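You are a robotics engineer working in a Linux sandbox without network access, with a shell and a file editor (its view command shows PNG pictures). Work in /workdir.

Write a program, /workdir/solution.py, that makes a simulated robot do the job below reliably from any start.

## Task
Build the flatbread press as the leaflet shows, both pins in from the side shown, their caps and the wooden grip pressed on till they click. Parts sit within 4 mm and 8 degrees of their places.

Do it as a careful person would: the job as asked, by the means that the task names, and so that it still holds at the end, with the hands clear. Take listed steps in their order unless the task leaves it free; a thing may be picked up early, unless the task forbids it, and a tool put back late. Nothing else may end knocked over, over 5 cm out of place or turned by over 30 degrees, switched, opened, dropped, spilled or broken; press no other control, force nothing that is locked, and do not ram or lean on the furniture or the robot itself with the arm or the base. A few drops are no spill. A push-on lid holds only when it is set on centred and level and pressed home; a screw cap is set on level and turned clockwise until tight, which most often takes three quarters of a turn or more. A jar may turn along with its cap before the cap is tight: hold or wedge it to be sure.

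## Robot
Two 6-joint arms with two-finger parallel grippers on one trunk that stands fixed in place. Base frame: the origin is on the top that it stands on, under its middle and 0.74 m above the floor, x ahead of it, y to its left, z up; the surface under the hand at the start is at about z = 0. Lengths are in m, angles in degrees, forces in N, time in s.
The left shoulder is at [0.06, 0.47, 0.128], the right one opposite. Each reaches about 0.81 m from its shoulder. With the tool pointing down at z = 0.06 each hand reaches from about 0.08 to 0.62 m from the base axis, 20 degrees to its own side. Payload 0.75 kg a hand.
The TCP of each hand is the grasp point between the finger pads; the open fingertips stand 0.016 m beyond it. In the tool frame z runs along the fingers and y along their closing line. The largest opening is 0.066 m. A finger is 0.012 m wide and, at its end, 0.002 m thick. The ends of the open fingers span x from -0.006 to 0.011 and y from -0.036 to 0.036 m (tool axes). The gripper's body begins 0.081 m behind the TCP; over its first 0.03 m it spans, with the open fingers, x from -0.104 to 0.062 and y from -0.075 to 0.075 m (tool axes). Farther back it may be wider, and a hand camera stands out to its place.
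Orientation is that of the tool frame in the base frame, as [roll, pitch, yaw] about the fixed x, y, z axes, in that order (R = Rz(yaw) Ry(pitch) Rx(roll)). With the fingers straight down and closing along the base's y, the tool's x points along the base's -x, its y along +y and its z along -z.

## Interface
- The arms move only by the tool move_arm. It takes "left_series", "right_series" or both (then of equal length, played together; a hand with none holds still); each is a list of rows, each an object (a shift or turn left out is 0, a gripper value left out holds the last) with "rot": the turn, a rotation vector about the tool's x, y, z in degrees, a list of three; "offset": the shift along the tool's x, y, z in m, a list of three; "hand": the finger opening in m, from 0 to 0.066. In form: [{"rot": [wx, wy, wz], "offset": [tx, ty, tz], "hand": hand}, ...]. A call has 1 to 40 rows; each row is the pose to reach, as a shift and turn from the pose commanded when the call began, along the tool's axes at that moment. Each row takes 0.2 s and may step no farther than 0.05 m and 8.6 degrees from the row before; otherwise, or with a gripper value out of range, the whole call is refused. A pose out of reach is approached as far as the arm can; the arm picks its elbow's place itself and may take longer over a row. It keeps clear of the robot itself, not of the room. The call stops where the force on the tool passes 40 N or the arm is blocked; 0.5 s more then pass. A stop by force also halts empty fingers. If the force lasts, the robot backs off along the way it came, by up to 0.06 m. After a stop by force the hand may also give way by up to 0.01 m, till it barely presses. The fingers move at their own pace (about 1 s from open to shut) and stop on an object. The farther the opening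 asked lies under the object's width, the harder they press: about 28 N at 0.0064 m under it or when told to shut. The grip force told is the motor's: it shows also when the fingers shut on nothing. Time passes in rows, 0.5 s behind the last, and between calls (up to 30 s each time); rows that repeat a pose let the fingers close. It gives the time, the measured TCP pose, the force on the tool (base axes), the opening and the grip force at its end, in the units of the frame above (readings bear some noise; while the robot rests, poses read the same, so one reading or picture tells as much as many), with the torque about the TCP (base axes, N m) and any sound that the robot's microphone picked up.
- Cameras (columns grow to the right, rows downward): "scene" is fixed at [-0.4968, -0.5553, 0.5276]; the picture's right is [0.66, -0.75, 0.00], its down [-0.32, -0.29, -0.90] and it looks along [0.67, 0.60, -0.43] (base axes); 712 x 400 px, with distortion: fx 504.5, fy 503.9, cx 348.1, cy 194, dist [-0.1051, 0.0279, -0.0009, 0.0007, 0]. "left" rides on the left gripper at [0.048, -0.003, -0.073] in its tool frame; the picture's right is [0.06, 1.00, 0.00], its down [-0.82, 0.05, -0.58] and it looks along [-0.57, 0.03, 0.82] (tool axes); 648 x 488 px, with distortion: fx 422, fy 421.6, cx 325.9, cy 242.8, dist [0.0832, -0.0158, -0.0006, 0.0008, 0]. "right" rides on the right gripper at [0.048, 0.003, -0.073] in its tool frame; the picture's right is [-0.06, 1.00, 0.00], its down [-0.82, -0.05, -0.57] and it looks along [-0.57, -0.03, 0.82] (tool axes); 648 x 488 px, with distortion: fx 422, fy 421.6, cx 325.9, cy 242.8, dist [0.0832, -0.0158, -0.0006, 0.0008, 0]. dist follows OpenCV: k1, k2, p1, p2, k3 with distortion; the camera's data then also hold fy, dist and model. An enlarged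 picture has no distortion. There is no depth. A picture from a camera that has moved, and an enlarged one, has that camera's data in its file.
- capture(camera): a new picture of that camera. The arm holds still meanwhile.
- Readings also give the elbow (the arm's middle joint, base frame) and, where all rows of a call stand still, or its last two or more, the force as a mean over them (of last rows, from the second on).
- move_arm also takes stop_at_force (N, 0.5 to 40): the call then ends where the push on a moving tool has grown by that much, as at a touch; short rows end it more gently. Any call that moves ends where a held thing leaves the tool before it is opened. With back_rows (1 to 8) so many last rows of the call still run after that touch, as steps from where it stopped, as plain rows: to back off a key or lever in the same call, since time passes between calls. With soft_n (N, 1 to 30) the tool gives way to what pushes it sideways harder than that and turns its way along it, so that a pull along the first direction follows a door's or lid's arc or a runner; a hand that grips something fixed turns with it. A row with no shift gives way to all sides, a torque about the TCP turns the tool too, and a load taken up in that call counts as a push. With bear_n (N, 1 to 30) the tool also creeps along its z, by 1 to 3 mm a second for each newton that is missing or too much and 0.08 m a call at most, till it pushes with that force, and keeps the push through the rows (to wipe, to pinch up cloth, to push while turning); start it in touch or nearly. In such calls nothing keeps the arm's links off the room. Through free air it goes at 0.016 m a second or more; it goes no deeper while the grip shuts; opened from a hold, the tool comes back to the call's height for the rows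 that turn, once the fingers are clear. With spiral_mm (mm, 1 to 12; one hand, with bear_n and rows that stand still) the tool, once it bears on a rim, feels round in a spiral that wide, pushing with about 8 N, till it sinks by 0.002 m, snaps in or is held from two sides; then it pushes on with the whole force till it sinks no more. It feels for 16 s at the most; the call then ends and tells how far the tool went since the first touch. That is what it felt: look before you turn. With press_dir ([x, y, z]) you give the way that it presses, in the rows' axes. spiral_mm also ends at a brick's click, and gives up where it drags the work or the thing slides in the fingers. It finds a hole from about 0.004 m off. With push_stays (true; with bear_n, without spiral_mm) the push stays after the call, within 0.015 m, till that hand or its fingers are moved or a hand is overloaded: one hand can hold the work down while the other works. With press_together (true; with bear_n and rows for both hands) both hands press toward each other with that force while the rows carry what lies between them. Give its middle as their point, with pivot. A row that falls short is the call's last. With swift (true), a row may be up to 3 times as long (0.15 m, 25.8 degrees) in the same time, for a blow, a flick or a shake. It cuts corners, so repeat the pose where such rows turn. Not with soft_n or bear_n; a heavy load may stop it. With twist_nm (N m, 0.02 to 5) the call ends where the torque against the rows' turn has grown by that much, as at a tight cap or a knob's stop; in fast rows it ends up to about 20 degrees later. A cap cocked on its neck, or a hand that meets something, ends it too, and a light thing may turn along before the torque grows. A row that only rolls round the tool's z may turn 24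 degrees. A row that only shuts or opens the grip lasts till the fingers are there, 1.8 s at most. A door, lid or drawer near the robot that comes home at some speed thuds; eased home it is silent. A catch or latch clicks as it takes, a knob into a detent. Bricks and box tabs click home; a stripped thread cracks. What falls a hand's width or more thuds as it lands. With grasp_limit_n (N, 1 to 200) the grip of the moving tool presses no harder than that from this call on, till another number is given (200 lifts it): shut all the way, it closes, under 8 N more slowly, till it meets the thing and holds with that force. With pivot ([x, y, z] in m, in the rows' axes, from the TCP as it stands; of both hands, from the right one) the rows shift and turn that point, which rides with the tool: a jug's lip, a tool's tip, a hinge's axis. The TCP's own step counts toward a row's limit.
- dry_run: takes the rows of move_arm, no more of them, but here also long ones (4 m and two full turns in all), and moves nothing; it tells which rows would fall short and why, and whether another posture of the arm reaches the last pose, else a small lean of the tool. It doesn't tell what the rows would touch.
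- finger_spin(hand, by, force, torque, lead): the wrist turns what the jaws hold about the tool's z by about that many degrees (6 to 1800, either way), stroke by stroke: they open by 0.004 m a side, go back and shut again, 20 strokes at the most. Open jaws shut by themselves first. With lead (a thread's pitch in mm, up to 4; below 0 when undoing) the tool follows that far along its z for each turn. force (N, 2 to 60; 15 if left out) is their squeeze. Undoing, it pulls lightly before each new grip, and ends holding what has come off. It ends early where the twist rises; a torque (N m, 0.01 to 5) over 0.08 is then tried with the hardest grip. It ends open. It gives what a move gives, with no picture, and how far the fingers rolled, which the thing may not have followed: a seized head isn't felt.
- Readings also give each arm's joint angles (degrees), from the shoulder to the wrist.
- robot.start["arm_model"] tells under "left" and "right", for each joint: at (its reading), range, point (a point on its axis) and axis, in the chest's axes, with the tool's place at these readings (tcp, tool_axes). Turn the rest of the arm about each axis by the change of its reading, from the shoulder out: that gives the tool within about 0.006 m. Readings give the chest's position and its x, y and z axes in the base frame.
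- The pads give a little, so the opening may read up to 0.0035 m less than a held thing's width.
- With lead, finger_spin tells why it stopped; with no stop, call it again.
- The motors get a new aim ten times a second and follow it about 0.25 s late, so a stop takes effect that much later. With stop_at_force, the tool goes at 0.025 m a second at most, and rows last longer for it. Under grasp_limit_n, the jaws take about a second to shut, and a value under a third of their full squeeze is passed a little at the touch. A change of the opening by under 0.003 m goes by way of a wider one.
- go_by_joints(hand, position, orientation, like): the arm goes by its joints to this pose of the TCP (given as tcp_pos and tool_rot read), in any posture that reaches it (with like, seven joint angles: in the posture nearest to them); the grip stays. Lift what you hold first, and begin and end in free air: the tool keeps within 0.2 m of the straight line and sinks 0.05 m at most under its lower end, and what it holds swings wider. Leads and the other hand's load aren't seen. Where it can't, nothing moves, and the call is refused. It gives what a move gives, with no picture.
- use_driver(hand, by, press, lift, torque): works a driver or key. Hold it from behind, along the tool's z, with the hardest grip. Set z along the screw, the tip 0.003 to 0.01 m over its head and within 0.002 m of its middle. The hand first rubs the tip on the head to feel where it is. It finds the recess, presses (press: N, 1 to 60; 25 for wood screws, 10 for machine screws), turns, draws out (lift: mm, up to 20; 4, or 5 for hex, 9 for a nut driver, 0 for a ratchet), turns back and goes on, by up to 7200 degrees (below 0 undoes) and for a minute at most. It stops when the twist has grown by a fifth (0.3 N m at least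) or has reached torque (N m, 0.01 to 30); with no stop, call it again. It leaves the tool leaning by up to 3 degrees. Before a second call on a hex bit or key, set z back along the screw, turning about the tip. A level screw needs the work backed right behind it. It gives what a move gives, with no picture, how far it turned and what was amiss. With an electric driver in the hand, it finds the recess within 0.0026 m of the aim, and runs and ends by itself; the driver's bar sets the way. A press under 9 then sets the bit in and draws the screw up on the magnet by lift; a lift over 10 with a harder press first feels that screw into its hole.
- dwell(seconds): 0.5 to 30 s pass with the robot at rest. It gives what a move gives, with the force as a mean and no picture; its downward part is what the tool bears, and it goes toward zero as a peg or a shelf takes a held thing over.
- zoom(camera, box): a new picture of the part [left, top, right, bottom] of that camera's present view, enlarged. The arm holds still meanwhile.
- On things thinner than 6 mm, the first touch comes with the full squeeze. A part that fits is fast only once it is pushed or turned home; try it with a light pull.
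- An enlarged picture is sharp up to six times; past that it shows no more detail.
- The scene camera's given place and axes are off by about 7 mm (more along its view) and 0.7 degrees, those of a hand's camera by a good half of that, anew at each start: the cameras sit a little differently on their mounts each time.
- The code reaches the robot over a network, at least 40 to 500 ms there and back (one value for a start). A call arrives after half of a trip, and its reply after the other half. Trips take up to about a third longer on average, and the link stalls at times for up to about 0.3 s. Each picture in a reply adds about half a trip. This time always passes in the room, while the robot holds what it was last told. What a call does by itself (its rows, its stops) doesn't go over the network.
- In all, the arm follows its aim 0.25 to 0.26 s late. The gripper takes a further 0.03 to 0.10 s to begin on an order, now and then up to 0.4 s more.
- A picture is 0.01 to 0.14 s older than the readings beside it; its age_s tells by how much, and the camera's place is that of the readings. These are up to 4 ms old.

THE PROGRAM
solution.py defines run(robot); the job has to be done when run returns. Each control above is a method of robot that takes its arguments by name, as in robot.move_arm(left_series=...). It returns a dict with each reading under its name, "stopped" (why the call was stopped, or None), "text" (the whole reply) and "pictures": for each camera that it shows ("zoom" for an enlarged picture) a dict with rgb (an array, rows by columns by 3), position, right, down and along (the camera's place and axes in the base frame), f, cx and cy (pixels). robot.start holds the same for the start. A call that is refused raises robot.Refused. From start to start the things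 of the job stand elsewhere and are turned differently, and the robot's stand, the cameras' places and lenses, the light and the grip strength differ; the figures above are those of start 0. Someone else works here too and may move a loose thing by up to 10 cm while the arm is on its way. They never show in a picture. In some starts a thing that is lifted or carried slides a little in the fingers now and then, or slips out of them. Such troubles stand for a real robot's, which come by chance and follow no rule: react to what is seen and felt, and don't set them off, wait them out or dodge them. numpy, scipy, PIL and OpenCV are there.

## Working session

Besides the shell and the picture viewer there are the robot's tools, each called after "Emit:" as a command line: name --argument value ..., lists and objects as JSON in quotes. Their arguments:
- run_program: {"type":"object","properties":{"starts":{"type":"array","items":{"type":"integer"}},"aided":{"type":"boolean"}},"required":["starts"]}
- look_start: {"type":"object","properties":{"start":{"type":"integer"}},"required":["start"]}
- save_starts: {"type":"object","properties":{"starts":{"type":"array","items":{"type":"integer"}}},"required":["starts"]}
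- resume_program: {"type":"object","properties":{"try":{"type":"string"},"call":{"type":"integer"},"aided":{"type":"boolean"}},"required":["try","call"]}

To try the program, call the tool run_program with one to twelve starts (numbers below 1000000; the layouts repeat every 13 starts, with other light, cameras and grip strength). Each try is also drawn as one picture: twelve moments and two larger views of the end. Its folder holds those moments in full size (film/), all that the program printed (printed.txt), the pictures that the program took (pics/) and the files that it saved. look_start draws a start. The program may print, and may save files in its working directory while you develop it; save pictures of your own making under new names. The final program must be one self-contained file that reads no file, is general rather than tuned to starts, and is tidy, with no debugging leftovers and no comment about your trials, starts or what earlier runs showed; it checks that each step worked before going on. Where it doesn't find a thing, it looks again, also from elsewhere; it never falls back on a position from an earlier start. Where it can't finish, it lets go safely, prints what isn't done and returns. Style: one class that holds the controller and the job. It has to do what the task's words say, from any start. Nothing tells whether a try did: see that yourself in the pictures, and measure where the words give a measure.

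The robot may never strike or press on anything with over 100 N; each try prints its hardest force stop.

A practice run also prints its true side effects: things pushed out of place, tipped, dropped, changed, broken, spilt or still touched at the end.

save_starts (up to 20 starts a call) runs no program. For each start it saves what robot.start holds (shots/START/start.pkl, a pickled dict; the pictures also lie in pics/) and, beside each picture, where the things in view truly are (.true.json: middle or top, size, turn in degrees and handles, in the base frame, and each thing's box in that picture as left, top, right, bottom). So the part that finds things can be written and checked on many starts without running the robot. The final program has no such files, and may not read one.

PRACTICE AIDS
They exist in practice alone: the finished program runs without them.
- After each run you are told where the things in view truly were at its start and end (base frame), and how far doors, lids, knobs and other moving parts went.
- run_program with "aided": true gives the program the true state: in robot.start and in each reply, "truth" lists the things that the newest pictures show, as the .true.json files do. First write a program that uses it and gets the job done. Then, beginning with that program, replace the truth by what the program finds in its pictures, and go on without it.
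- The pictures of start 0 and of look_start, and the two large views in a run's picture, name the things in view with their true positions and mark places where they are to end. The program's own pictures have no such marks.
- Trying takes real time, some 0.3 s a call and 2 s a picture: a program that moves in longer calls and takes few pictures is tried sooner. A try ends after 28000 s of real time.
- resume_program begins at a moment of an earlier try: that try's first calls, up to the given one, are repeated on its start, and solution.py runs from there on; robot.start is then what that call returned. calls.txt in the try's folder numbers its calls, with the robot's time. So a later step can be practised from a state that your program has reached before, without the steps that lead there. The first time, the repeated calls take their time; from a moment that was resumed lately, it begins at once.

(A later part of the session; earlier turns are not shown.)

```bash
cd /workdir; cat src/g_hold.py src/h_site.py
```

```text
    def watch(self, arm, focus, span, helper=None, subjects=()):
        """Fits the press and what the hands hold to close pictures of a point; all places then hold for this arm as it reads.

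        Mounted parts named as subjects are sought each on its own. Gives each part's counts of matched and of all edge points.
        """
        eyes = [arm] + ([helper] if helper else [])
        views = [self.shoot(eye, apply(inv(eye.bias), focus), span) for eye in eyes]
        press = ["base"] + self.mounted
        poses = {name: self.places[name] for name in press}
        ties = [("base", None, level(self.places["base"]), spread((10, 10, 0.5), (0.3, 0.3, 4)))]
        ties += [(name, *MATES[name], handling(name).play) for name in self.mounted]
        bodies, groups = [(name, kind(name).form, None) for name in press], [press] + [[name] for name in subjects]
        for hand in self.arms:
            poses[hand.hand] = hand.bias @ self.tool(hand)
            ties.append((hand.hand, None, self.tool(hand), spread(3, 0.5)))
            bodies.append((hand.hand, finger_shape(round(hand.width)), 1.5 * MM))
            if hand.load and hand in eyes:
                poses[hand.load] = poses[hand.hand] @ hand.hold
                ties.append((hand.load, hand.hand, hand.hold, spread((2, 0.7, 2), (1, 4, 1.5))))
                bodies.append((hand.load, kind(hand.load).form, None))
                groups.append([hand.load])
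        for view in views:
            view.bodies = bodies
        fit = self.fit_scene(poses, views, ties, groups)
        frame = self.tool(arm) @ inv(fit.poses[arm.hand])
        for name in press:
            self.places[name] = frame @ fit.poses[name]
        for hand in eyes:
            hand.bias = frame @ fit.poses[hand.hand] @ inv(self.tool(hand))
            if hand.load:
                hand.hold = inv(fit.poses[hand.hand]) @ fit.poses[hand.load]
        return {name: sum(fit.counts[view.rig, name] for view in views) for name in press}

    def fit_scene(self, poses, views, ties, groups):
        """Fits all poses; where a group of bodies matches a view badly, it slides and shakes that group and tries again."""
        def matches(fit):
            counts = np.array([sum(fit.counts[view.rig, name] for name in names) for view, names in pairs])
            return (counts[:, 0] + 5) / (counts[:, 1] + 6)

        pairs, best = list(product(views, groups)), fit_poses(poses, views, ties, (4, 2.5, 1.3, 0.7))
        for attempt in range(12):
            if matches(best).min() > 0.83 - 0.022 * attempt:
                break
            view, names = pairs[matches(best).argmin()]
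            start = dict(best.poses if attempt % 2 else poses)
            pivot = start[names[0]] @ (EYE if names[0] == "base" else pose(apply(grasps_of(names[0])[0], PAD[:3, 3])))
            shake = spread((3, 3, 2), (0, 0, 2.5)) if names[0] == "base" else spread((3, 0, 3), (0, 7, 0))
            moved = pivot @ from_twist(self.random.normal(0, shake) * (attempt > 1)) @ inv(pivot)
            moved = pose(best_shift(view, {**start, **{name: moved @ start[name] for name in names}}, names, 14)) @ moved
            if names[0] == "base":
                carried = [view.rig] + [name for name, parent, _, _ in ties if parent == view.rig]
                start.update({name: inv(moved) @ start[name] for name in carried})
            else:
                start[names[0]] = moved @ start[names[0]]
            best = max(best, fit_poses(start, views, ties, (4, 2.5, 2, 1.3, 0.7)), key=lambda fit: matches(fit).sum())
        for (_, names), share in zip(pairs, matches(best)):
            if share < 0.57 and names[0] not in self.mounted:
                raise RuntimeError(f"the {names[0]} isn't seen where it should be")
        return best

    # ------------------------------------------------------------ holding

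    def access(self, arm, name, grasps, place):
        """How freely the empty hand gets at a part with each grasp: in mm of room, or half degrees of the joints."""
        joints, free = self.solve(arm, np.concatenate([place @ grasps, place @ grasps @ BACK]))
        skip = (name, "base", *self.mounted) if name in ("base", *self.mounted) else (name,)
        room = self.clearance(Bag(**{**vars(arm), "load": None}), joints, kind(name).width + SPARE, 6, skip, [])
        return np.minimum(2 * free, room).reshape(2, -1).min(0)

    def leeway(self, arm, hand):
        """How many mm the robot would let the hand go on from a pose toward the arm's own foot."""
        toward = unit((arm.chain.points[0] - hand[:3, 3]) * (1, 1, 0))
        joints = self.solve(arm, [hand @ BACK] + [pose(toward * far * MM) @ hand for far in range(0, 26, 2)])[0]
        return 2 * self.rehearse(arm, wide_way(arm.aim, joints[0]), joints[1:]) - 2

    def bedded(self, name):
        """A part's place without the arm's errors of measure: in its groove, or exactly on what it lies on."""
        place = self.places[name]
        grooves = [T for T in self.places["rest"] @ np.array(GROOVES) if "pin" in name and max(apart(T, place)) < 9]
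        return min(grooves or [level(place) @ rest for rest in kind(name).rests], key=lambda T: sum(apart(T, place)))

    def best_grasp(self, arm, name, grasps, limits):
        """Of grasps and the margins that they leave later on, the one that suits the arm best, with its spin and its margin."""
        spins, best = handling(name).spins, Bag(worth=-np.inf, margin=0)
        options = np.array([turn("x", spin) @ chosen for chosen in grasps for spin in spins])
        margins = np.minimum(self.access(arm, name, options, self.bedded(name)), np.repeat(np.minimum(limits, 22), len(spins)))
        costs = np.add.outer(np.linspace(0, 6, len(grasps)), np.minimum(np.abs(spins), 25) / 5).ravel()
        for k in np.argsort(costs - margins):
            if margins[k] > 4 and margins[k] - costs[k] > best.worth:
                margin = min(margins[k], 1.3 * self.leeway(arm, self.places[name] @ options[k]))
                if margin > 4 and margin - costs[k] > best.worth:
                    best = Bag(worth=margin - costs[k], margin=margin, grasp=options[k], spin=turn("x", spins[k % len(spins)]))
        return best

    def take(self, arm, name, chosen):
        """Closes the fingers on a part that stands or lies still; tells whether it was there and is held."""
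        part, pads = kind(name), apply(chosen, PAD[:3, 3])
        self.reach(arm, self.places[name] @ chosen @ BACK, OPEN if part.size > 80 else part.width + SPARE)
        self.settle(arm, self.places[name] @ chosen @ BACK, 3)
        view = self.shoot(arm, apply(self.places[name], pads), min(part.size + 30, 130))
        find = self.hunt(view, name, self.places[name], (-6, -3, 0, 3, 6), 9, least=0.1, about=pads)
        if not find or find.match < part.match:
            return False
        self.places[name], hand, arm.opening = find.place, find.place @ chosen, part.width + SPARE
        self.settle(arm, hand @ shift(z=-26), 1.5)
        if self.glide(arm, hand @ shift(z=-3), 6, rest=2):
            self.settle(arm, hand, 0.8, tries=4)
        if apart(self.tool(arm), hand)[0] < 5:
            hold = inv(self.tool(arm)) @ find.place
            self.set_fingers(arm, 0)
            if -6.5 < arm.width - part.width < 2.5:
                arm.load, arm.hold = name, shift(y=-apply(hold, pads)[1] / MM) @ hold
                return True
            self.set_fingers(arm, part.width + SPARE)
        self.glide(arm, self.tool(arm) @ BACK)
        return False

    def relax(self, *arms):
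        """Brings the aims back to where the joints are, so that the hands neither push nor creep."""
        self.send([(arm, arm.joints[None]) for arm in arms], 6, rest=1)

    def release(self, arm):
        """Opens the fingers, and draws the hand back."""
        self.places[arm.load] = self.tool(arm) @ arm.hold
        self.set_fingers(arm, arm.width + SPARE + 1)
        arm.load = None
        self.glide(arm, self.tool(arm) @ BACK)

    def free_spots(self, name, near):
        """Places on the bare table where a part would lie well apart from all else, the nearest first."""
        spots = np.array([on_table(x, y, yaw) for x in np.arange(0.06, 0.36, 0.03) for y in np.arange(-0.33, 0.34, 0.03)
                          for yaw in range(0, 360, 30)]) @ kind(name).rests[0]
        skins = apply(spots, kind(name).form.skin)
        spots = spots[np.minimum(self.distances(0.012)(skins), self.inland(skins)).min(1) > 30]
        distance, angle = apart(near, spots)
        return list(spots[np.argsort(distance + angle / 3)])

    def put_down(self, arm):
        """Lays the load down where it was picked up, or else on a free spot from which it is easily taken."""
        name, home = arm.load, [self.homes[arm.load]] if arm.load in self.homes else []
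        self.rise(arm, 25, 10)
        for spot in home + self.free_spots(name, self.tool(arm) @ arm.hold):
            goal, easy = spot @ inv(arm.hold), home and spot is home[0]
            if self.access(arm, name, inv(arm.hold)[None], spot)[0] > (2 if easy else 10) and (
                    easy or self.access(arm, name, grasps_of(name), spot).max() > 18):
                self.reach(arm, shift(z=45) @ goal)
                for height in (12, 4, 1):
                    self.settle(arm, shift(z=height) @ goal, 1.2, arm.hold[:3, 3], 5)
                self.check_load(arm)
                self.release(arm)
                self.strayed[name] = apply(spot, np.array(kind(name).middle) * MM) * (1, 1, 0)
                return
        raise RuntimeError(f"there is no room to lay the {name} down")

    def lean(self, arm, joints, push, point=PAD[:3, 3]):
        """How far the aim must lead the soft joints for a point of the hand to push with a force (N, base axes)."""
        force = self.tool(arm, joints)[:3, :3].T @ push
        return jacobian(arm.chain, joints).T @ np.r_[force, np.cross(point, force)] / STIFFNESS

    def haul(self, arm, end, turned, driven):
        """Turns or drives the base, which the hand holds by a fork."""
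        start = level(self.tool(arm) @ arm.hold)
        poses = np.array([start @ stroke(end, turned * s, driven * s) @ inv(arm.hold) for s in np.linspace(0, 1, 13)])
        path = self.trace(arm, poses[1:])
        if len(path):
            pushes = unit(np.diff(apply(poses, PAD[None, :3, 3])[:, 0], axis=0)) * (4 if turned else 14)
            self.send([(arm, path + [self.lean(arm, joints, push) for joints, push in zip(path, pushes)])], 6, rest=2)
            self.relax(arm)

    # ------------------------------------------------------------ where the press is built

    def worker(self, name):
        """The arm that mounts a part: the caps and the plate are left to the arm on the far side from the pins."""
        pins = self.arms[int(self.places["rest"][1, 3] < 0)]
        return self.other(pins) if name == "plate" or "cap" in name else pins

    def margins(self, arm, name, bases, hands, opening, held=None):
        """For each place of the base and each pose of the hand at it, how freely the arm gets there when it is a part's turn."""
        joints, free = self.solve(arm, (bases[:, None] @ hands).reshape(-1, 4, 4))
        ghost = Bag(**{**vars(arm), "load": None if held is None else name, "hold": held})
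        for batch in np.array_split(np.flatnonzero(free > 0), (free > 0).sum() // 200 + 1):
            if len(batch):
                room = self.clearance(ghost, joints[batch], opening, 8, PARTS[:PARTS.index(name) + 1], [])
                free[batch] = np.minimum(2 * free[batch], room)
        return free.reshape(len(bases), -1)

    def ways(self, name, bases, grasps):
        """The margins with which a part can be mounted, for each place of the base, each grasp and each roll."""
        arm, how, result = self.worker(name), handling(name), []
        seats = np.array([SEATS[name] @ turn("x", roll) for roll in how.rolls])
        if "cap" in name:
            braces = np.array([SEATS[MATES[name][0]] @ brace for _, brace in BRACES])
            backed = self.margins(self.other(arm), name, bases, braces, NARROW)
        for chosen in grasps:
            ends = [self.margins(arm, name, bases, seats @ hand, kind(name).width, inv(chosen))
                    for hand in (chosen, short_of(name, how.mouth + 24) @ chosen, chosen @ BACK)]
            if "cap" in name:
                between_hands = np.array([gap(GRIPPER, hand, apply(braces, GRIPPER.skin).reshape(-1, 3)).reshape(len(braces), -1).min(1)
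                                          for hand in seats @ chosen]) / MM
                ends.append(np.minimum(backed[:, None], 1.5 * between_hands).max(2))
            result.append(np.min(ends, 0))
        return np.stack(result, 1)

    def rate(self, bases, least=0):
        """The margins with which all that is left can be mounted at places of the base; those under the least are rough."""
        rating = np.full(len(bases), 26.0)
        for name in ("high pin", "low pin", "grip", "lever", "plate", "high cap", "low cap"):
            alive = rating > least
            if alive.any() and name not in self.mounted:
                grasps = grasps_of(name)[{"pin": slice(2, 3), "cap": slice(1, 2)}.get(name.split()[-1], slice(4))]
                rating[alive] = np.minimum(rating[alive], self.ways(name, bases[alive], grasps).max((1, 2)))
        return rating

    def distances(self, height, skip=()):
        """A function that tells how many mm points lie from the nearest thing that reaches a height."""
        grid = np.mgrid[-60:120, -90:90].transpose(1, 2, 0).reshape(-1, 2) * 5 * MM
        things = [(self.stand, EYE)] + [(kind(name).form, T) for name, T in self.places.items() if name not in skip]
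        free = np.min([gap(form, T, np.c_[grid, np.full(len(grid), height)]) for form, T in things], 0) > 3 * MM
        table = 5 * cv2.distanceTransform(free.reshape(180, 180).astype(np.uint8), cv2.DIST_L2, cv2.DIST_MASK_PRECISE)
        return lambda points: sample(table, (points[..., 1::-1] - grid[0, ::-1]) / (5 * MM))

    def elbow_room(self, distances, bases, overhang=-60):
        """Free mm round the base at each of its places, which must also keep it on the table."""
        points = apply(bases, np.array([(0, 0, 0), (FORK, 0, 0), (-FORK, 0, 0)]) * MM)
        return np.minimum(distances(points) - (80, 24, 24), self.inland(points) - (60, overhang, overhang)).min(1)

    def sites(self, low):
        """The nearest places of the base that suit the job even if they are missed a little, and their margin."""
        bases = np.array([on_table(x, y, yaw) for x in np.arange(0.14, 0.31, 0.02) for y in np.arange(-0.12, 0.13, 0.02)
                          for yaw in range(0, 360, 10)])
        bases = bases[np.argsort(np.sum(apart(self.places["base"], bases), 0))]
        room = self.elbow_room(low, bases, 5)
        misses = np.array([shift(x, y) @ turn("z", yaw) for x, y, yaw in ((6, 6, 4), (6, -6, -4), (-6, 6, -4), (-6, -6, 4))])
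        for least in (22, 15, 8):
            roomy, found = bases[room > least + 4], []
            for batch in np.array_split(roomy, len(roomy) // 80 + 1):
                good = batch[self.rate(batch, least) > least][:8]
                shaken = self.rate((good[:, None] @ misses).reshape(-1, 4, 4), least - 4)
                found += list(good[shaken.reshape(-1, 4).min(1) > least - 4])
                if len(found) > 7:
                    break
            if len(found) > 1:
                return np.array(found), least
        raise RuntimeError("there is no room to build the press")

    def strokes_to(self, sites, low, tall, barred):
        """A cheap row of strokes (fork, degrees, mm) that drags the base to one of the sites, not begun by a barred fork."""
        start, forks = self.places["base"], (-1,) if "low pin" in self.mounted else (1, -1)
        moves = [(end, *move) for end in forks for move in ((10, 0), (-10, 0), (0, 14), (0, -14))]
        steps, ends = np.array([stroke(*move) for move in moves]), np.array([move[0] for move in moves])
        held = np.array([[apply(T, (end * FORK * MM, 0, 0)) for end, T in zip(ends, poses)] for poses in (steps, [EYE] * len(steps))])
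        need, yaws = min(14, self.elbow_room(low, start[None])[0] - 2), np.array([yaw_of(site) for site in sites])
        queue, seen = [(0, 0, 0, start, [])], set()
        while queue:
            _, _, cost, base, done = heappop(queue)
            key = (*(base[:2, 3] / (8 * MM)).round(), round(yaw_of(base) / 10), done and done[-1][0] or 0)
            if key in seen:
                continue
            seen.add(key)
            turns, distance = np.abs(wrap(yaws - yaw_of(base))), norm(sites[:, :2, 3] - base[:2, 3], axis=1) / MM
            if done and ((turns < 6) & (distance < 8)).any():
                return done
            room, handy = self.elbow_room(low, base @ steps), tall(apply(base, held)).min(0)
            for k in np.flatnonzero((room > need) & (handy > 72)):
                if done or ends[k] not in barred:
                    change = 0 if done and done[-1] == moves[k] else 1 if done and done[-1][0] == ends[k] else 5
                    total = cost + 1 + change + max(0, 28 - room[k]) / 8 + max(0, 95 - handy[k]) / 15
                    heappush(queue, (total + 1.5 * np.maximum(turns / 10, distance / 14).min(), len(seen) * 8 + k, total,
                                     base @ steps[k], done + [moves[k]]))
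        raise RuntimeError("the base can't be brought to a place where the press can be built")

    def drag(self, strokes):
        """Takes the base by a fork, and does as many of the first strokes as one grasp allows; tells whether it did any."""
        end, best = strokes[0][0], (0,)
        strokes = list(takewhile(lambda move: move[0] == end, strokes))[:8]
        course = np.array(list(accumulate([stroke(*move) for move in strokes], np.matmul, initial=self.places["base"])))
        for arm, chosen in product(self.arms, fan((end * FORK, 0, 32 if end > 0 else 48), (0, 180), (0, 15, -15))):
            joints, free = self.solve(arm, course @ chosen)
            room = np.minimum(2 * free, self.clearance(arm, joints, 50, 8, ("base", *self.mounted)))
            count = len(list(takewhile(bool, (room > 10) & (np.abs(np.diff(joints, axis=0, prepend=joints[:1])).max(1) < 1)))) - 1
            if count > 0 and self.access(arm, "base", chosen[None], course[0])[0] > 8:
                worth = count + min(room[:count + 1].min(), 30) / 15 - 3 * abs(chosen[0, 2])
                best = max(best, (worth, count, arm, chosen), key=lambda option: option[0])
        if not best[0]:
            return False
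        _, count, arm, chosen = best
        if self.take(arm, "base", chosen):
            for move, same in groupby(strokes[:count]):
                self.haul(arm, end, *np.multiply(move[1:], len(list(same))))
            self.release(arm)
        self.inspect(arm, "base")
        self.park(arm)
        return True

    def set_base(self):
        """Drags the base till it stands where both arms can do all the steps that are left; with parts on it, only if it must."""
        low, tall = (self.distances(height, ("base", *self.mounted)) for height in (0.012, 0.11))
        sites, margin, barred = None, 22, []
        for attempt in range(14):
            base = self.places["base"][None]
            rating = min(self.rate(base)[0], self.elbow_room(low, base, 0)[0])
            if "lever" in self.mounted or rating > (5 if self.mounted else margin * (0.85 - attempt / 30)):
                return
            if sites is None:
                sites, margin = self.sites(low)
            else:
                strokes = self.strokes_to(sites, low, tall, barred)
                barred = [] if self.drag(strokes) else barred + [strokes[0][0]]
        raise RuntimeError("the base doesn't come to its place")
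```

```bash
cd /workdir; cat src/i_steps.py; cat dev/load.py
```

```text
    # ------------------------------------------------------------ mounting

    def seat(self, name, short=0):
        """Where a part belongs on its mate as that was last seen, or so many mm short of that."""
        return self.places[MATES[name][0]] @ MATES[name][1] @ short_of(name, short)

    def miss(self, name, place):
        """How far the nose of a part at this place is off its seat: in mm along the part's axes, and along its way in."""
        nose = np.array(handling(name).nose) * MM
        error = (apply(inv(self.seat(name)) @ place, nose) - nose) / MM
        return error, -error @ handling(name).axis

    def pick(self, arm, name):
        """Lifts a part with a grasp that also suits its seat; one that lies awkwardly is first laid down elsewhere."""
        suited = grasps_of(name)
        seated = self.ways(name, self.places["base"][None], suited)[0].max(1)
        if seated.max() <= 4:
            raise RuntimeError(f"the press stands where the {name} can't be mounted")
        others = handling(name).others
        for _ in range(6):
            self.inspect(arm, name)
            self.set_fingers(arm, kind(name).width + SPARE)
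            best = direct = self.best_grasp(arm, name, suited, seated)
            if direct.margin < min(10, seated.max()):
                best = max(direct, self.best_grasp(arm, name, others, np.full(len(others), 22)), key=lambda option: option.margin)
            if not best.margin:
                raise RuntimeError(f"the {name} lies where it can't be taken")
            if self.take(arm, name, best.grasp):
                arm.hold, place = arm.hold @ best.spin, self.places.pop(name) @ best.spin
                self.strayed.pop(name, None)
                if name in self.mounted:
                    self.mounted.remove(name)
                    self.askew = False
                elif best is direct:
                    self.homes.setdefault(name, place)
                self.rise(arm, 45, 10)
                self.check_load(arm)
                if best is direct:
                    return
                self.put_down(arm)
        raise RuntimeError(f"the {name} can't be picked up")

    def attend(self, helper, arm, roll):
        """Sets the idle hand's camera where it will see the other hand's load go in; gives that hand, or None."""
        name, how = arm.load, handling(arm.load)
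        places = np.array([self.seat(name, short) @ roll for short in (0, how.mouth, how.mouth + 24)])
        postures = self.solve(arm, places @ inv(arm.hold))[0]
        limbs = [limb for joints in postures for limb in self.limbs(arm, joints, arm.width)]
        focus = apply(places[1], np.array(how.nose) * MM)

        def sees(joints):
            eye = (self.tool(helper, joints) @ helper.mount)[:3, 3]
            screens = [(self.stand, EYE)] + [limb for limb in limbs if limb[0] is not kind(name).form]
            return (self.clearance(helper, joints, OPEN, partner=limbs)[0] > 22
                    and not any(hidden(form, apply(inv(T), eye), apply(inv(T), [focus]), 2 * MM)[0] for form, T in screens))

        headings = yaw_of(places[0] @ inv(arm.hold)) + np.array((90, 60, 40, -90, -60, -40))
        if any(self.face(helper, focus, distance, (headings, 12), sees) for distance in (0.17, 0.25)):
            self.watch(helper, focus, 150)
            return helper
        return None

    def look(self, arm, helper, span=85):
        """Looks where the load meets its mate, and tells how far it is off its seat."""
        name, how = arm.load, handling(arm.load)
        self.check_load(arm)
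        self.watch(arm, apply(self.seat(name, min(how.mouth, 35)), np.array(how.nose) * MM), span, helper,
                   [mate for mate in self.mounted if mate == MATES[name][0]])
        return self.miss(name, self.tool(arm) @ arm.hold)

    def nudge(self, arm, short, point):
        """One fine step that brings a point of the load (mm) to where it is when the load is so far short of its seat."""
        point = np.array(point) * MM
        self.inch(arm, apply(arm.hold, point), apply(self.seat(arm.load, short), point))
        return self.miss(arm.load, self.tool(arm) @ arm.hold)

    def centre(self, arm, helper, short, sight):
        """Corrects till the pictures show the nose within sight of its line, about so far short of its seat."""
        looked, (error, _) = True, self.look(arm, helper)
        for attempt in range(16):
            if (np.abs(error) * (1 - np.abs(handling(arm.load).axis)) < np.multiply(sight, 1 + attempt / 30)).all():
                if looked:
                    return True
                looked, (error, _) = True, self.look(arm, helper)
            else:
                looked, (error, _) = False, self.nudge(arm, short + 0.5 - attempt / 12, handling(arm.load).nose)
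        return False

    def line_up(self, arm, helper, roll):
        """Turns the load true, well before its mate, and then brings its nose up to the mouth."""
        name, how = arm.load, handling(arm.load)
        for attempt in range(5):
            self.settle(arm, self.seat(name, how.mouth + 14) @ roll @ inv(arm.hold), 2, apply(arm.hold, np.array(how.nose) * MM))
            self.look(arm, helper, 125)
            distance, angle = apart(self.seat(name, how.mouth + 14) @ roll @ shift(*how.nose), self.tool(arm) @ arm.hold @ shift(*how.nose))
            if distance < 4 and angle < 1.2 + 0.3 * attempt:
                break
        for short in (10, 7, 5, 3.5):
            self.nudge(arm, how.mouth + short, how.nose)
        return self.centre(arm, helper, how.mouth + 2.8, how.sight)

    def slide_in(self, arm, helper):
        """Leads the lined-up load in by small steps; tells whether it got far enough."""
        how, stalls = handling(arm.load), 0
        seen = self.miss(arm.load, self.tool(arm) @ arm.hold)[1]
        self.nudge(arm, how.mouth - 2, how.nose)
        for _ in range(24):
            short = self.look(arm, helper)[1]
            stalls, seen = stalls + 1 if short > min(seen - 1.5, how.mouth - 0.7) else 0, short
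            if short < (how.enough if stalls else how.stop + 1) or self.snapped:
                return True
            if stalls > 2:
                break
            for _ in range(1 if stalls else 2):
                aim = max(short - 3.7, how.stop)
                short = self.nudge(arm, aim, how.nose if short > how.mouth - 1 else how.tail)[1]
                if short > aim + 1.2 or short < how.stop + 1:
                    break
        return False

    def back_out(self, arm):
        """Draws the load back along its way in, till it is clear of its mate."""
        how = handling(arm.load)
        for short in np.arange(self.miss(arm.load, self.tool(arm) @ arm.hold)[1] + 4, how.mouth + 12, 5):
            self.nudge(arm, short, how.tail)

    def brace(self, arm, pin):
        """Sets the fingertips behind a pin's head, and pushes it in if it is far out; gives the point of the hand that bears on it."""
        def hand(k, short):
            return inv(arm.bias) @ self.seat(pin, short) @ BRACES[k][1]

        short = self.miss(pin, self.places[pin])[1]
        joints, free = self.solve(arm, np.array([hand(k, back) for back in (0, short + 25) for k in range(len(BRACES))]))
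        room = np.minimum(2 * free, self.clearance(arm, joints, NARROW, 12, (pin,))).reshape(2, -1).min(0)
        k = np.argmax(np.minimum(room, 22) - 0.3 * np.arange(len(BRACES)))
        if room[k] < 5:
            raise RuntimeError(f"the {pin} can't be backed")
        tip = BRACES[k][0]
        self.travel(arm, joints[len(BRACES) + k], NARROW)
        self.settle(arm, hand(k, short + 14), 2, tip)
        if self.other(arm).load:
            self.look(self.other(arm), arm, 110)
        else:
            self.watch(arm, self.places[pin][:3, 3], 110, None, [pin])
        short = self.miss(pin, self.places[pin])[1]
        for back in np.arange(1, short + 11, 3)[::-1]:
            self.inch(arm, tip, apply(hand(k, back + 1), tip))
        return tip

    def push_in(self, pin):
        """Pushes a pin in that stands too far out for its cap."""
        arm = self.worker(pin)
        self.brace(arm, pin)
        self.glide(arm, pose(self.seat(pin)[:3, 0] * -0.02) @ self.tool(arm))
        self.watch(arm, self.places[pin][:3, 3], 110, None, [pin])
        self.park(arm)

    def press(self, arm, forces, backer=None, tip=None):
        """Pushes the load home, against the other hand if one is given, harder step by step till it is heard to snap on."""
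        way = self.seat(arm.load)[:3, 0]
        pushers = [(arm, arm.hold[:3, 3], way)] + ([(backer, tip, -way)] if backer else [])
        lines = [apply(self.tool(hand), point) for hand, point, _ in pushers]
        for rise in np.diff(forces, prepend=0):
            aims = []
            for (hand, point, push), line_ in zip(pushers, lines):
                drift = apply(self.tool(hand), point) - line_
                righted = solve_joints(hand.chain, pose(way * (way @ drift) - drift) @ forward(hand.chain, hand.aim)[0], hand.aim)[0]
                aims.append((hand, (righted + self.lean(hand, hand.joints, rise * push, point))[None]))
            if self.snapped or not self.send(aims, 2, rest=1):
                break
        self.relax(*[hand for hand, _, _ in pushers])
        if backer:
            self.glide(backer, pose(way * 0.02) @ self.tool(backer))
        if not self.snapped:
            raise RuntimeError(f"the {arm.load} doesn't snap on")

    def swing(self):
        """How many mm the lever's free end lies beside the middle of the low fork."""
        return apply(inv(self.places["base"]) @ self.places["lever"], (2 * FORK * MM, 0, 0))[1] / MM

    def straighten(self, arm, helper):
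        """Swings the lever to the middle of the press, by the grip that the hand holds."""
        for _ in range(8):
            self.look(arm, helper)
            if abs(self.swing()) < 0.6:
                break
            point = arm.hold[:3, 3]
            self.inch(arm, point, apply(self.tool(arm), point) - self.places["base"][:3, 1] * 1.2 * self.swing() * MM)
        self.relax(arm)

    def insert(self, arm, helper, roll):
        """Lines the load up and leads it in, backing out for a new try where it sticks."""
        name = arm.load
        self.reach(arm, self.seat(name, handling(name).mouth + 24) @ roll @ inv(arm.hold))
        for attempt in range(4):
            if self.line_up(arm, helper, roll) and self.slide_in(arm, helper):
                return
            between_cheeks = "pin" in name and 33 < self.miss(name, self.tool(arm) @ arm.hold)[1] < 46
            self.back_out(arm)
            if between_cheeks and attempt:
                self.askew = True
                break
        raise RuntimeError(f"the {name} doesn't go in")

    def mount(self, name):
        """Brings one part to its seat, leaves it there, and checks it."""
        arm, how, mate = self.worker(name), handling(name), MATES[name][0]
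        idle, laid, self.snapped = self.other(arm), name in ("plate", "lever"), False
        arm.bias = idle.bias = EYE
        if "cap" in name and self.miss(mate, self.places[mate])[1] > 5:
            self.push_in(mate)
        self.pick(arm, name)
        margins = self.ways(name, self.places["base"][None], [inv(arm.hold)])[0, 0]
        roll = turn("x", how.rolls[np.argmax(np.minimum(margins, 24) - np.abs(how.rolls) / 8)])
        helper = self.attend(idle, arm, roll)
        self.insert(arm, helper, roll)
        if laid:
            self.centre(arm, helper, how.stop, (0.8, 1.2, 9))
            self.nudge(arm, 0, how.nose)
            self.centre(arm, helper, 0, (0.55, 1.5, 9))
        elif "cap" in name:
            self.relax(arm)
            self.press(arm, (3, 6, 8, 10, 12, 14, 16, 18), idle, self.brace(idle, mate))
        elif name == "grip":
            self.press(arm, (1, 2, 3, 4, 5, 6, 8, 10, 12))
            self.straighten(arm, helper)
        self.check_load(arm)
        self.release(arm)
        self.mounted.append(name)
        self.judge(self.watch(arm, apply(self.seat(name), np.array(how.tail) * MM), 110, helper, [name]))
        self.askew = bool(laid and (np.abs(self.miss(name, self.places[name])[0]) > np.array((1, 3, 2)) + 0.15 * self.mishaps).any())
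        self.park(arm)
        self.park(idle)
        if self.askew:
            raise RuntimeError(f"the {name}'s hole isn't in line with the fork's")

    # ------------------------------------------------------------ checking and setting right

    def judge(self, counts):
        """Strikes the last part off the mounted ones if pictures show that it is gone; it holds all the earlier ones in."""
        name = self.mounted[-1]
        hits, total = counts[name]
        if total > 15 and hits < 0.3 * total:
            self.strayed[name], self.askew = self.places.pop(self.mounted.pop())[:3, 3] * (1, 1, 0), False
            raise RuntimeError(f"the {name} isn't in its seat")

    def review(self):
        """Looks at the press anew from end to end."""
        arm = self.worker("plate")
        self.inspect(arm, "base")
        arm.bias = self.other(arm).bias = EYE
        for end, names in ((-FORK, ("high cap", "high pin", "lever")), (FORK + 15, ("grip", "low cap", "low pin", "lever", "plate"))):
            names, focus = [name for name in names if name in self.mounted], apply(self.places["base"], (end * MM, 0, 0.05))
            if names and self.face(arm, focus, 0.2, (yaw_of(self.places["base"]) + np.array((0, 180)), -25)):
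                counts = self.watch(arm, focus, 150, None, names)
                if self.mounted[-1] in names:
                    self.judge(counts)
        self.park(arm)

    def finish(self):
        """Checks the whole press, and swings its lever back to the middle if it has shifted."""
        arm, grasps = self.worker("grip"), grasps_of("grip")
        for _ in range(3):
            self.review()
            if abs(self.swing()) < 2:
                return
            if self.take(arm, "grip", grasps[self.access(arm, "grip", grasps, self.places["grip"]).argmax()]):
                self.mounted.remove("grip")
                self.snapped = True
                self.straighten(arm, None)
                self.release(arm)
                self.mounted.append("grip")
            self.park(arm)

    def let_go(self):
        """Frees both hands without harm to the parts, and parks them."""
        for arm in sorted(self.arms, key=lambda arm: bool(arm.load)):
            self.check_load(arm)
            name = arm.load
            if name == "base" or name and self.snapped:
                self.release(arm)
                self.mounted += [name] * (name != "base")
            elif name:
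                if norm(self.miss(name, self.tool(arm) @ arm.hold)[0]) < handling(name).mouth + 8:
                    self.back_out(arm)
                self.put_down(arm)
            elif self.clearance(arm, arm.joints)[0] < 15:
                self.glide(arm, self.tool(arm) @ BACK)
            self.park(arm)

    def work(self):
        """Does all that is left of the job."""
        if self.table is None:
            self.calibrate()
            self.survey()
        self.find_parts()
        if self.mishaps:
            self.review()
        self.set_base()
        for name in PARTS[len(self.mounted) + 1 - self.askew:]:
            self.mount(name)
        self.finish()

    def tries(self, *steps):
        """Takes some steps, and tells whether they went without a mishap."""
        try:
            for step in steps:
                step()
        except (RuntimeError, np.linalg.LinAlgError, self.robot.Refused) as trouble:
            print(f"Trouble: {trouble}.")
            self.mishaps += 1
            return False
        return True

    def build(self):
        """Does the whole job; after a mishap it frees the hands, looks at everything anew and goes on from there."""
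        if self.tries(self.work) or any(self.tries(self.let_go, self.work) for _ in range(10)):
            print("The press is built.")
        else:
            any(self.tries(self.let_go) for _ in range(3))
            print("Not done:", ", ".join(PARTS[len(self.mounted) + 1:]) or "the last check")
import glob
exec(compile(''.join(open(f).read() for f in sorted(glob.glob('/workdir/src/*.py'))),'all','exec'))
exec(open('/workdir/dev/dbg.py').read())
cv2.setNumThreads(1)
class Rec:
    """Counts calls and keeps the last truth."""
    def __init__(s,robot,n=0):
        s.r=robot; s.start=robot.start; s.n=n; s.Refused=robot.Refused; s.truth=robot.start.get('truth'); s.last=robot.start; s.t=0; s.all_truth={}
    def __getattr__(s,name):
        def call(**kw):
            r=getattr(s.r,name)(**kw); s.n+=1
            if r.get('pictures'):
                s.truth=r.get('truth')
                for t in s.truth or []:
                    two=t['name'] in('hinge pin','pin cap')
                    s.all_truth[t['name'],tuple(np.round(np.array(t['centre'])*50)) if two else 0]=t
            if 't' in r: s.t=r['t']; s.last=r
            if r.get('stopped'): print('   #%d stopped: %s'%(s.n,r['stopped']))
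            for l in r['text'].split('\n'):
                if any(w in l.lower() for w in('sound','heard','click','thud','out of reach')): print('   #%d %s %s'%(s.n,name,l[:150]))
            return r
        return call
class Dev(PressBuilder):
    """Saves overlays and checkpoints."""
    quiet=False
    def snap(s,im,tag):
        os.makedirs('ov',exist_ok=True); cv2.putText(im,'#%d %s'%(s.robot.n,tag),(5,18),0,0.55,(255,255,0),2); cv2.imwrite('ov/%04d_%s.jpg'%(s.robot.n,tag.split()[0]),im[...,::-1],[1,92])
    def dump(s,tag,*args):
        import gzip
        os.makedirs('ov',exist_ok=True); pickle.dump(args,gzip.open('ov/%04d_%s.pkl.gz'%(s.robot.n,tag),'wb',1))
    def shoot(s,arm,*a):
        v=super().shoot(arm,*a); told=s.__dict__.setdefault('told',[])
        for t in (s.robot.truth or []) if not s.floor else []:
            k={'press base':'base','press plate':'plate','press lever':'lever','hinge pin':'pin','pin cap':'cap','wooden grip':'grip'}.get(t['name'])
            if not k: continue
            mid={'base':(0,0,33),'plate':(15.4,0,13),'lever':(112.4,0,0),'pin':(27,0,0)}.get(k,(0,0,0)); c=np.array(t['centre'])
            mine=[T for n,T in s.places.items() if n.split()[-1]==k]+[s.tool(a)@a.hold for a in s.arms if a.load and a.load.split()[-1]==k]
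            d=min([norm(apply(T,np.array(mid)*MM)-c) for T in mine]+[1])
            if d>0.012 and not any(k==k2 and norm(c-c2)<0.005 for k2,c2 in told): told.append((k,c)); s.log('TRUTH',k,'off %.0f'%(d/MM),{x:y for x,y in t.items() if x not in('name','box')})
        return v
    def hunt(s,view,name,*a,**k):
        f=super().hunt(view,name,*a,**k); s.last_find=f.match if f else 0
        if f and s.table is not None and s.floor==0: s.snap(draw(view,{view.rig:EYE,name:f.seen}),'%s %.2f %.2f'%(name.replace(' ','_'),f.match,f.share))
        return f
    def fit_scene(s,poses,views,ties,needed):
        try: fit=super().fit_scene(poses,views,ties,needed)
        except RuntimeError:
            s.dump('scene',poses,views,ties,needed)
            s.snap(np.hstack([cv2.resize(draw(v,poses),(648,488)) for v in views]),'lost'); raise
        s.last_match=' | '.join(' '.join('%.2f(%d)'%(match(fit,v,*g),sum(fit.counts[v.rig,n][1] for n in g)) for g in needed) for v in views)
        s.snap(np.hstack([cv2.resize(draw(v,fit.poses),(648,488)) for v in views]),'watch '+s.last_match)
        return fit
    def log(s,*a): print('#%d'%s.robot.n,*a,flush=True)
    def look(s,arm,helper,span=85):
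        e,short=super().look(arm,helper,span); a=Rotation.from_matrix((inv(s.seat(arm.load))@s.tool(arm)@arm.hold)[:3,:3]).as_euler('xyz',degrees=True)
        s.log('   look',e.round(1),a.round(1),s.last_match); return e,short
    def drag(s,strokes):
        s.log('drag',fmt(s.places['base']),[(k[0],k[1]*n,k[2]*n) for k,n in ((k,len(list(g))) for k,g in groupby(strokes))]); r=super().drag(strokes); s.log(' ->',r,fmt(s.places['base'])); return r
    def take(s,arm,name,chosen):
        r=super().take(arm,name,chosen); s.log('take',arm.hand,name,r,'%.1f'%arm.width,'m=%.2f'%s.last_find,fmt(arm.hold) if r else ''); return r
    def back_out(s,arm): s.log('BACK OUT',arm.load); super().back_out(arm)
    def press(s,arm,*a):
        s.log('press',s.miss(arm.load,s.tool(arm)@arm.hold)[0].round(1)); super().press(arm,*a)
    def mount(s,name):
        s.log('== mount',name,'t=%.0f cpu=%.0f'%(s.robot.t,time.process_time())); s.save(name.replace(' ','_')+'_%d'%s.robot.n); super().mount(name); s.state()
    def judge(s,counts):
        s.log('judge',*['%s %.2f(%d) %s'%(n,counts[n][0]/max(1,counts[n][1]),counts[n][1],s.miss(n,s.places[n])[0].round(1)) for n in s.mounted[-2:]],'swing %.1f'%s.swing() if 'lever' in s.mounted else ''); super().judge(counts)
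    def put_down(s,arm): n=arm.load; s.log('PUT DOWN',n); super().put_down(arm); s.log(' at',fmt(s.places[n]))
    def leeway(s,arm,hand):
        n=s.robot.n; r=super().leeway(arm,hand)
        if s.robot.n>n: print(' lw',r,end='')
        return r
    def push_in(s,pin): s.log('PUSH IN',pin); super().push_in(pin)
    def best_grasp(s,arm,name,*a):
        r=super().best_grasp(arm,name,*a); s.log('grasp',name,fmt(s.places[name]),r.margin and fmt(r.grasp),'margin %.0f'%r.margin); return r
    def let_go(s):
        import traceback; s.log('LET GO',[a.load for a in s.arms]); super().let_go()
    def review(s): s.log('review'); super().review()
    def search(s,name):
        known=name in s.places
        if not known: s.log('SEARCH',name,s.strayed.get(name))
        super().search(name)
        if not known: s.log(' found',name,fmt(s.places[name]))
    def find_parts(s):
        first=s.floor; super().find_parts()
        if first: s.log(*['%s %s'%(n,fmt(T)) for n,T in s.places.items()]); s.save('survey')
    def gauge_joints(s,sights):
        r=super().gauge_joints(sights); s.log('gauge',len(sights),r.round(1)); return r
    def survey(s):
        s.log('survey t=%.0f cpu=%.0f'%(s.robot.t,time.process_time())); super().survey()
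    def sites(s,low):
        r=super().sites(low); s.log('sites',len(r[0]),r[1],'cpu=%.0f'%time.process_time()); return r
    def set_base(s): super().set_base(); s.save('site' if not s.mishaps else 'site_%d'%s.robot.n)
    def inspect(s,arm,name):
        T=s.places[name]; super().inspect(arm,name); d=apart(T,s.places[name])
        if d[0]>4: s.log('inspect',name,'moved %.0f mm %.0f deg'%d)
    def attend(s,*a):
        r=super().attend(*a)
        if r is None: s.log('NO HELPER')
        return r
    def build(s):
        import resource
        super().build(); s.log('end t=%.0f cpu=%.0f rss=%d'%(s.robot.t,time.process_time(),resource.getrusage(0).ru_maxrss/1024))
    def state(s):
        s.log('state','base',fmt(s.places['base']),*['%s %s'%(n,fmt(inv(s.places['base']@SEATS[n]@shift(*handling(n).nose))@s.places[n]@shift(*handling(n).nose))) for n in s.mounted[-2:]])
    def true(s,name):
        c=[(apart(Q,s.places[name])[0],k,Q) for k,(n,Q) in enumerate(true_poses(s.robot.truth)) if n==name.split()[-1]]
        return min(c)[2] if c else EYE*np.nan
    def truth_of(s,arm,target,nose):
        ts=true_poses(s.robot.truth); B=[T for k,T in ts if k=='base']; want=s.tool(arm)@arm.hold
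        P=sorted([T for k,T in ts if k==arm.load.split()[-1]],key=lambda T:apart(T,want)[0])
        return 'true '+fmt(inv(B[0]@target@nose)@P[0]@nose) if B and P else ''
    def report(s,tag):
        out=[]
        for n,T in s.places.items():
            c=[(apart(Q,T),Q) for k,Q in s.truths() if k==n.split()[-1]]
            if c: d,Q=min(c,key=lambda x:x[0][0]); out.append('%s %.0f/%.0f'%(n,*d))
        print('#%d t=%.0f %s:'%(s.robot.n,s.robot.t,tag),', '.join(out))
    def truths(s): return true_poses(s.robot.all_truth.values())
    def save(s,tag):
        d={k:v for k,v in s.__dict__.items() if k not in('robot','views')}
        pickle.dump((s.robot.n,{k:v for k,v in s.robot.start.items()},d),open('ck_%s.pkl'%tag,'wb'))
def resume(robot,path,cls=Dev):
    n,start,d=pickle.load(open('/workdir/runs/'+path,'rb')); r=Rec(robot,n); r.start=start
    b=cls.__new__(cls); b.__dict__.update(d); b.robot=r; b.views=[]
    for a in b.arms: a.__dict__.setdefault('bias',EYE); a.__dict__.setdefault('drag',None)
    [b.__dict__.setdefault(k,v) for k,v in dict(strayed={},mishaps=0,askew=False).items()]
    return b
def show(b,arm,target,tag='',match=None):
    nose=shift(*handling(arm.load).nose); e=inv(target@nose)@b.held(arm)@nose
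    print('  #%d %s'%(b.robot.n,tag),fmt(e),'F',(inv(b.places['base']@target)[:3,:3]@arm.force).round(1),('hold '+fmt(arm.hold)+' base '+fmt(b.places['base'])+' '+' '.join('%.2f'%v for v in match.values() if v)) if match else '')
    return e
```

```bash
cd /workdir; grep -v "   look" runs/041_start43/printed.txt | cut -c1-220 | tail -70; ls runs/041_start43/ov | tail -40
```

```text
#258 take right low pin True 18.7 m=0.89 [0.8 0.0 9.6 | 179.3 -9.2 -179.9]
#314 judge plate 0.97(264) [-0.   0.6  0.3] low pin 0.84(292) [-1.5  0.1 -0.7] 
#316 state base [205.3 72.5 -2.5 | -0.3 -0.8 -73.7] plate [-0.0 0.6 0.3 | 0.0 -0.1 1.6] low pin [-1.5 0.1 -0.7 | 0.0 0.0 -0.4]
#316 == mount low cap t=548 cpu=113
 lw 24#322 grasp low cap [18.3 216.2 8.2 | 0.2 0.1 -112.2] [-1.1 0.0 11.6 | 180.0 20.0 180.0] margin 22
#335 take left low cap True 18.8 m=0.99 [3.2 0.0 10.8 | -179.5 -18.8 179.6]
#377 press [-6.5  0.8  1. ]
   #379 move_arm heard: snap
#385 judge low pin 1.00(75) [-1.9  0.8 -0.9] low cap 0.95(180) [ 0.5  0.  -0.3] 
#388 state base [205.7 72.3 -2.1 | 0.2 -0.9 -73.8] low pin [-1.9 0.8 -0.9 | -0.0 -0.4 0.2] low cap [2.4 -0.7 -1.3 | 0.3 0.2 0.5]
#388 == mount lever t=648 cpu=119
#392 grasp lever [-11.4 -103.3 8.7 | 0.1 0.1 -7.9] [102.3 0.0 12.5 | 180.0 10.0 -0.0] margin 22
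#404 take right lever True 15.3 m=1.00 [-98.5 0.2 31.0 | 180.0 10.1 -0.1]
#447 judge low cap 0.00(0) [-0. -0.  0.] lever 0.87(164) [-0.1  0.5 -0.2] swing 0.3
#449 state base [205.6 72.6 -0.6 | -0.1 0.5 -73.7] low cap [0.0 0.0 0.0 | 0.0 0.0 0.0] lever [-0.1 0.5 -0.2 | 0.1 -0.1 -0.1]
#449 == mount high pin t=737 cpu=127
 lw 24#456 grasp high pin [63.8 -301.9 16.4 | 0.0 0.1 89.5] [-0.4 0.0 9.6 | 180.0 5.0 180.0] margin 22
#468 take right high pin True 18.6 m=0.81 [-1.1 -0.0 7.8 | -180.0 -6.0 -179.9]
#537 judge lever 0.91(128) [-0.3  0.8 -0.5] high pin 0.91(301) [-1.9  0.5 -0.6] swing -0.5
#541 state base [205.9 72.7 0.9 | 0.2 -0.3 -73.7] lever [-0.3 0.8 -0.5 | 0.0 -0.0 -0.4] high pin [-1.9 0.5 -0.6 | 0.0 0.2 -0.1]
#541 == mount high cap t=845 cpu=140
Trouble: the high cap can't be made out.
#565 LET GO [None, None]
#569 review
#573 judge lever 1.00(63) [-0.4  0.8 -0.1] high pin 0.77(171) [-2.  -0.2 -0.8] swing 0.1
#577 == mount high cap t=898 cpu=148
Trouble: the high cap can't be made out.
#601 LET GO [None, None]
#605 review
#609 judge lever 1.00(64) [-0.4  0.8 -0.1] high pin 0.78(172) [-2.  -0.2 -0.7] swing 0.4
#614 == mount high cap t=952 cpu=155
Trouble: the high cap can't be made out.
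#638 LET GO [None, None]
#642 review
#646 judge lever 1.00(63) [-0.4  0.8 -0.1] high pin 0.77(171) [-1.9 -0.2 -0.7] swing 0.0
#650 == mount high cap t=1007 cpu=165
Trouble: the high cap can't be made out.
#674 LET GO [None, None]
#678 review
#682 judge lever 1.00(63) [-0.4  0.8 -0.1] high pin 0.77(165) [-1.9 -0.2 -0.6] swing 0.1
#686 == mount high cap t=1063 cpu=175
Trouble: the high cap can't be made out.
#710 LET GO [None, None]
#714 review
#718 judge lever 0.78(85) [-0.4 -0.  -0.1] high pin 0.79(165) [-1.8 -0.3 -0.5] swing 1.9
#722 == mount high cap t=1118 cpu=185
Trouble: the high cap can't be made out.
#746 LET GO [None, None]
#750 review
#754 judge lever 1.00(69) [-0.4  0.8 -0. ] high pin 0.77(176) [-1.8 -0.3 -0.6] swing -0.4
#758 == mount high cap t=1173 cpu=195
Trouble: the high cap can't be made out.
#782 LET GO [None, None]
#786 review
#790 judge lever 0.83(85) [-0.4 -0.  -0.1] high pin 0.79(171) [-1.9 -0.3 -0.6] swing 1.8
#794 == mount high cap t=1226 cpu=203
Trouble: the high cap can't be made out.
#818 LET GO [None, None]
#822 review
#826 judge lever 1.00(64) [-0.4  0.8 -0.1] high pin 0.77(167) [-1.8 -0.2 -0.6] swing -0.3
#830 == mount high cap t=1281 cpu=212
Trouble: the high cap can't be made out.
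#854 LET GO [None, None]
#858 review
#862 judge lever 1.00(64) [-0.4  0.8 -0.1] high pin 0.77(168) [-1.9 -0.2 -0.7] swing 0.1
#866 == mount high cap t=1335 cpu=221
Trouble: the high cap can't be made out.
#890 LET GO [None, None]
Not done: high cap, grip
#894 end t=1366 cpu=225 rss=194
0734_high_cap.jpg
0738_high_cap.jpg
0742_high_cap.jpg
0746_high_cap.jpg
0752_base.jpg
0754_watch.jpg
0757_watch.jpg
0762_high_cap.jpg
0766_high_cap.jpg
0770_high_cap.jpg
0774_high_cap.jpg
0778_high_cap.jpg
0782_high_cap.jpg
0788_base.jpg
0790_watch.jpg
0793_watch.jpg
0798_high_cap.jpg
0802_high_cap.jpg
0806_high_cap.jpg
0810_high_cap.jpg
0814_high_cap.jpg
0818_high_cap.jpg
0824_base.jpg
0826_watch.jpg
0829_watch.jpg
0834_high_cap.jpg
0838_high_cap.jpg
0842_high_cap.jpg
0846_high_cap.jpg
0850_high_cap.jpg
0854_high_cap.jpg
0860_base.jpg
0862_watch.jpg
0865_watch.jpg
0870_high_cap.jpg
0874_high_cap.jpg
0878_high_cap.jpg
0882_high_cap.jpg
0886_high_cap.jpg
0890_high_cap.jpg
```

```bash
cd /workdir; for s in 40 41 42 44 45 46 47 48 49 50 51; do echo "=== $s"; grep -E "Trouble|TRUTH|stopped|BACK OUT|PUT DOWN|moved|end t=|NO HELPER|PUSH IN|SEARCH|out of reach" runs/041_start$s/printed.txt | cut -c1-230; done
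```

```text
=== 40
#572 end t=968 cpu=101 rss=202
=== 41
#94 inspect base moved 9 mm 3 deg
#225 BACK OUT low pin
#260 BACK OUT low pin
Trouble: the low pin doesn't go in.
#266 PUT DOWN low pin
#496 TRUTH pin off 13 {'centre': [0.201, 0.071, 0.033], 'size': [0.02, 0.02, 0.07], 'yaw': 119.0, 'tilt': 90, 'foot_top_z': [0.022, 0.045]}
   #515 stopped: stopped in row 1 (left hand): the force on the tool passed its limit at 40 N (the readings are from after the stop); the commanded pose is now the measured one
#520 TRUTH lever off 15 {'centre': [0.126, 0.146, 0.008], 'size': [0.016, 0.016, 0.246], 'yaw': 97.0, 'tilt': 90, 'foot_top_z': [0.0, 0.016]}
#536 TRUTH lever off 16 {'centre': [0.128, 0.147, 0.053], 'size': [0.016, 0.016, 0.246], 'yaw': 97.0, 'tilt': 90, 'foot_top_z': [0.045, 0.061]}
#540 TRUTH lever off 16 {'centre': [0.238, 0.006, 0.095], 'size': [0.016, 0.016, 0.246], 'yaw': 30.0, 'tilt': 90, 'foot_top_z': [0.087, 0.104]}
#547 TRUTH base off 13 {'centre': [0.247, -0.014, 0.033], 'size': [0.16, 0.217, 0.066], 'yaw': 30.0, 'tilt': 0, 'foot_top_z': [0.0, 0.066]}
#547 TRUTH plate off 14 {'centre': [0.239, 0.0, 0.033], 'size': [0.152, 0.182, 0.026], 'yaw': 30.0, 'tilt': 0, 'foot_top_z': [0.02, 0.046]}
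#547 TRUTH lever off 12 {'centre': [0.241, 0.001, 0.088], 'size': [0.016, 0.016, 0.246], 'yaw': 29.0, 'tilt': 89, 'foot_top_z': [0.078, 0.099]}
#651 BACK OUT high pin
#858 end t=1120 cpu=173 rss=194
=== 42
#61 TRUTH plate off 64 {'centre': [0.203, 0.302, 0.013], 'size': [0.152, 0.182, 0.026], 'yaw': -105.0, 'tilt': 0, 'foot_top_z': [0.0, 0.026]}
#65 SEARCH plate [0.25  0.329 0.   ]
#71 inspect plate moved 64 mm 1 deg
Trouble: the high cap doesn't snap on.
#483 BACK OUT high cap
#487 PUT DOWN high cap
#649 end t=948 cpu=130 rss=192
=== 44
#50 SEARCH lever None
#98 TRUTH base off 19 {'centre': [0.179, 0.032, 0.033], 'size': [0.16, 0.217, 0.066], 'yaw': 148.0, 'tilt': 0, 'foot_top_z': [0.0, 0.066]}
#98 inspect base moved 20 mm 1 deg
#103 TRUTH base off 74 {'centre': [0.223, 0.093, 0.033], 'size': [0.16, 0.217, 0.066], 'yaw': 147.0, 'tilt': 0, 'foot_top_z': [0.0, 0.066]}
#105 inspect base moved 76 mm 2 deg
   #120 stopped: stopped in row 11 (right hand): the held thing left the tool; the commanded pose is now the measured one
#126 TRUTH base off 52 {'centre': [0.205, 0.003, 0.033], 'size': [0.16, 0.217, 0.066], 'yaw': 165.0, 'tilt': 0, 'foot_top_z': [0.0, 0.066]}
#126 SEARCH base [ 0.196 -0.043 -0.   ]
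#130 inspect base moved 56 mm 9 deg
#702 end t=1007 cpu=167 rss=192
=== 45
#393 PUT DOWN high pin
#567 PUT DOWN grip
#632 BACK OUT grip
#695 end t=972 cpu=172 rss=198
=== 46
#56 TRUTH base off 96 {'centre': [0.264, 0.1, 0.033], 'size': [0.16, 0.217, 0.066], 'yaw': 16.0, 'tilt': 0, 'foot_top_z': [0.0, 0.066]}
#58 SEARCH base [0.17  0.079 0.   ]
#62 inspect base moved 89 mm 1 deg
Trouble: the low pin slipped out of the fingers.
   #214 stopped: stopped in row 2 (right hand): the held thing left the tool; the commanded pose is now the measured one
#219 SEARCH low pin [ 0.119 -0.308  0.   ]
#222 TRUTH pin off 70 {'centre': [0.122, -0.284, 0.018], 'size': [0.02, 0.02, 0.07], 'yaw': -23.0, 'tilt': 75, 'foot_top_z': [-0.004, 0.041]}
#289 BACK OUT low pin
#419 TRUTH pin off 13 {'centre': [0.248, -0.013, 0.033], 'size': [0.02, 0.02, 0.07], 'yaw': -70.0, 'tilt': 90, 'foot_top_z': [0.02, 0.047]}
#744 end t=986 cpu=193 rss=194
=== 47
#90 inspect base moved 7 mm 2 deg
#558 PUT DOWN grip
#587 PUT DOWN grip
#617 PUT DOWN grip
#644 PUT DOWN grip
#671 PUT DOWN grip
#702 PUT DOWN grip
Trouble: the grip can't be picked up.
#804 end t=1019 cpu=180 rss=201
=== 48
#69 inspect base moved 4 mm 2 deg
#87 inspect base moved 12 mm 4 deg
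#305 TRUTH lever off 65 {'centre': [0.21, -0.076, 0.008], 'size': [0.016, 0.016, 0.246], 'yaw': -92.0, 'tilt': 90, 'foot_top_z': [0.0, 0.016]}
#307 SEARCH lever [ 0.191 -0.138  0.   ]
#311 inspect lever moved 29 mm 17 deg
#611 end t=914 cpu=148 rss=194
=== 49
#292 inspect lever moved 5 mm 1 deg
#432 PUSH IN high pin
#577 end t=1014 cpu=162 rss=194
=== 50
#93 TRUTH base off 69 {'centre': [0.145, 0.085, 0.033], 'size': [0.16, 0.217, 0.066], 'yaw': 0.0, 'tilt': 0, 'foot_top_z': [0.0, 0.066]}
#95 SEARCH base [0.194 0.037 0.   ]
#99 inspect base moved 66 mm 0 deg
#122 inspect base moved 7 mm 2 deg
   #381 stopped: stopped in row 1 (left hand): the force on the tool passed its limit at 40 N (the readings are from after the stop); the commanded pose is now the measured one
#388 inspect lever moved 6 mm 1 deg
#670 end t=958 cpu=150 rss=243
=== 51
#230 inspect low cap moved 4 mm 179 deg
#402 PUT DOWN high pin
#468 BACK OUT high pin
#536 NO HELPER
#604 TRUTH cap off 12 {'centre': [0.101, -0.084, 0.053], 'size': [0.021, 0.021, 0.018], 'yaw': -114.0, 'tilt': 90, 'foot_top_z': [0.042, 0.065]}
#660 end t=809 cpu=146 rss=201
```

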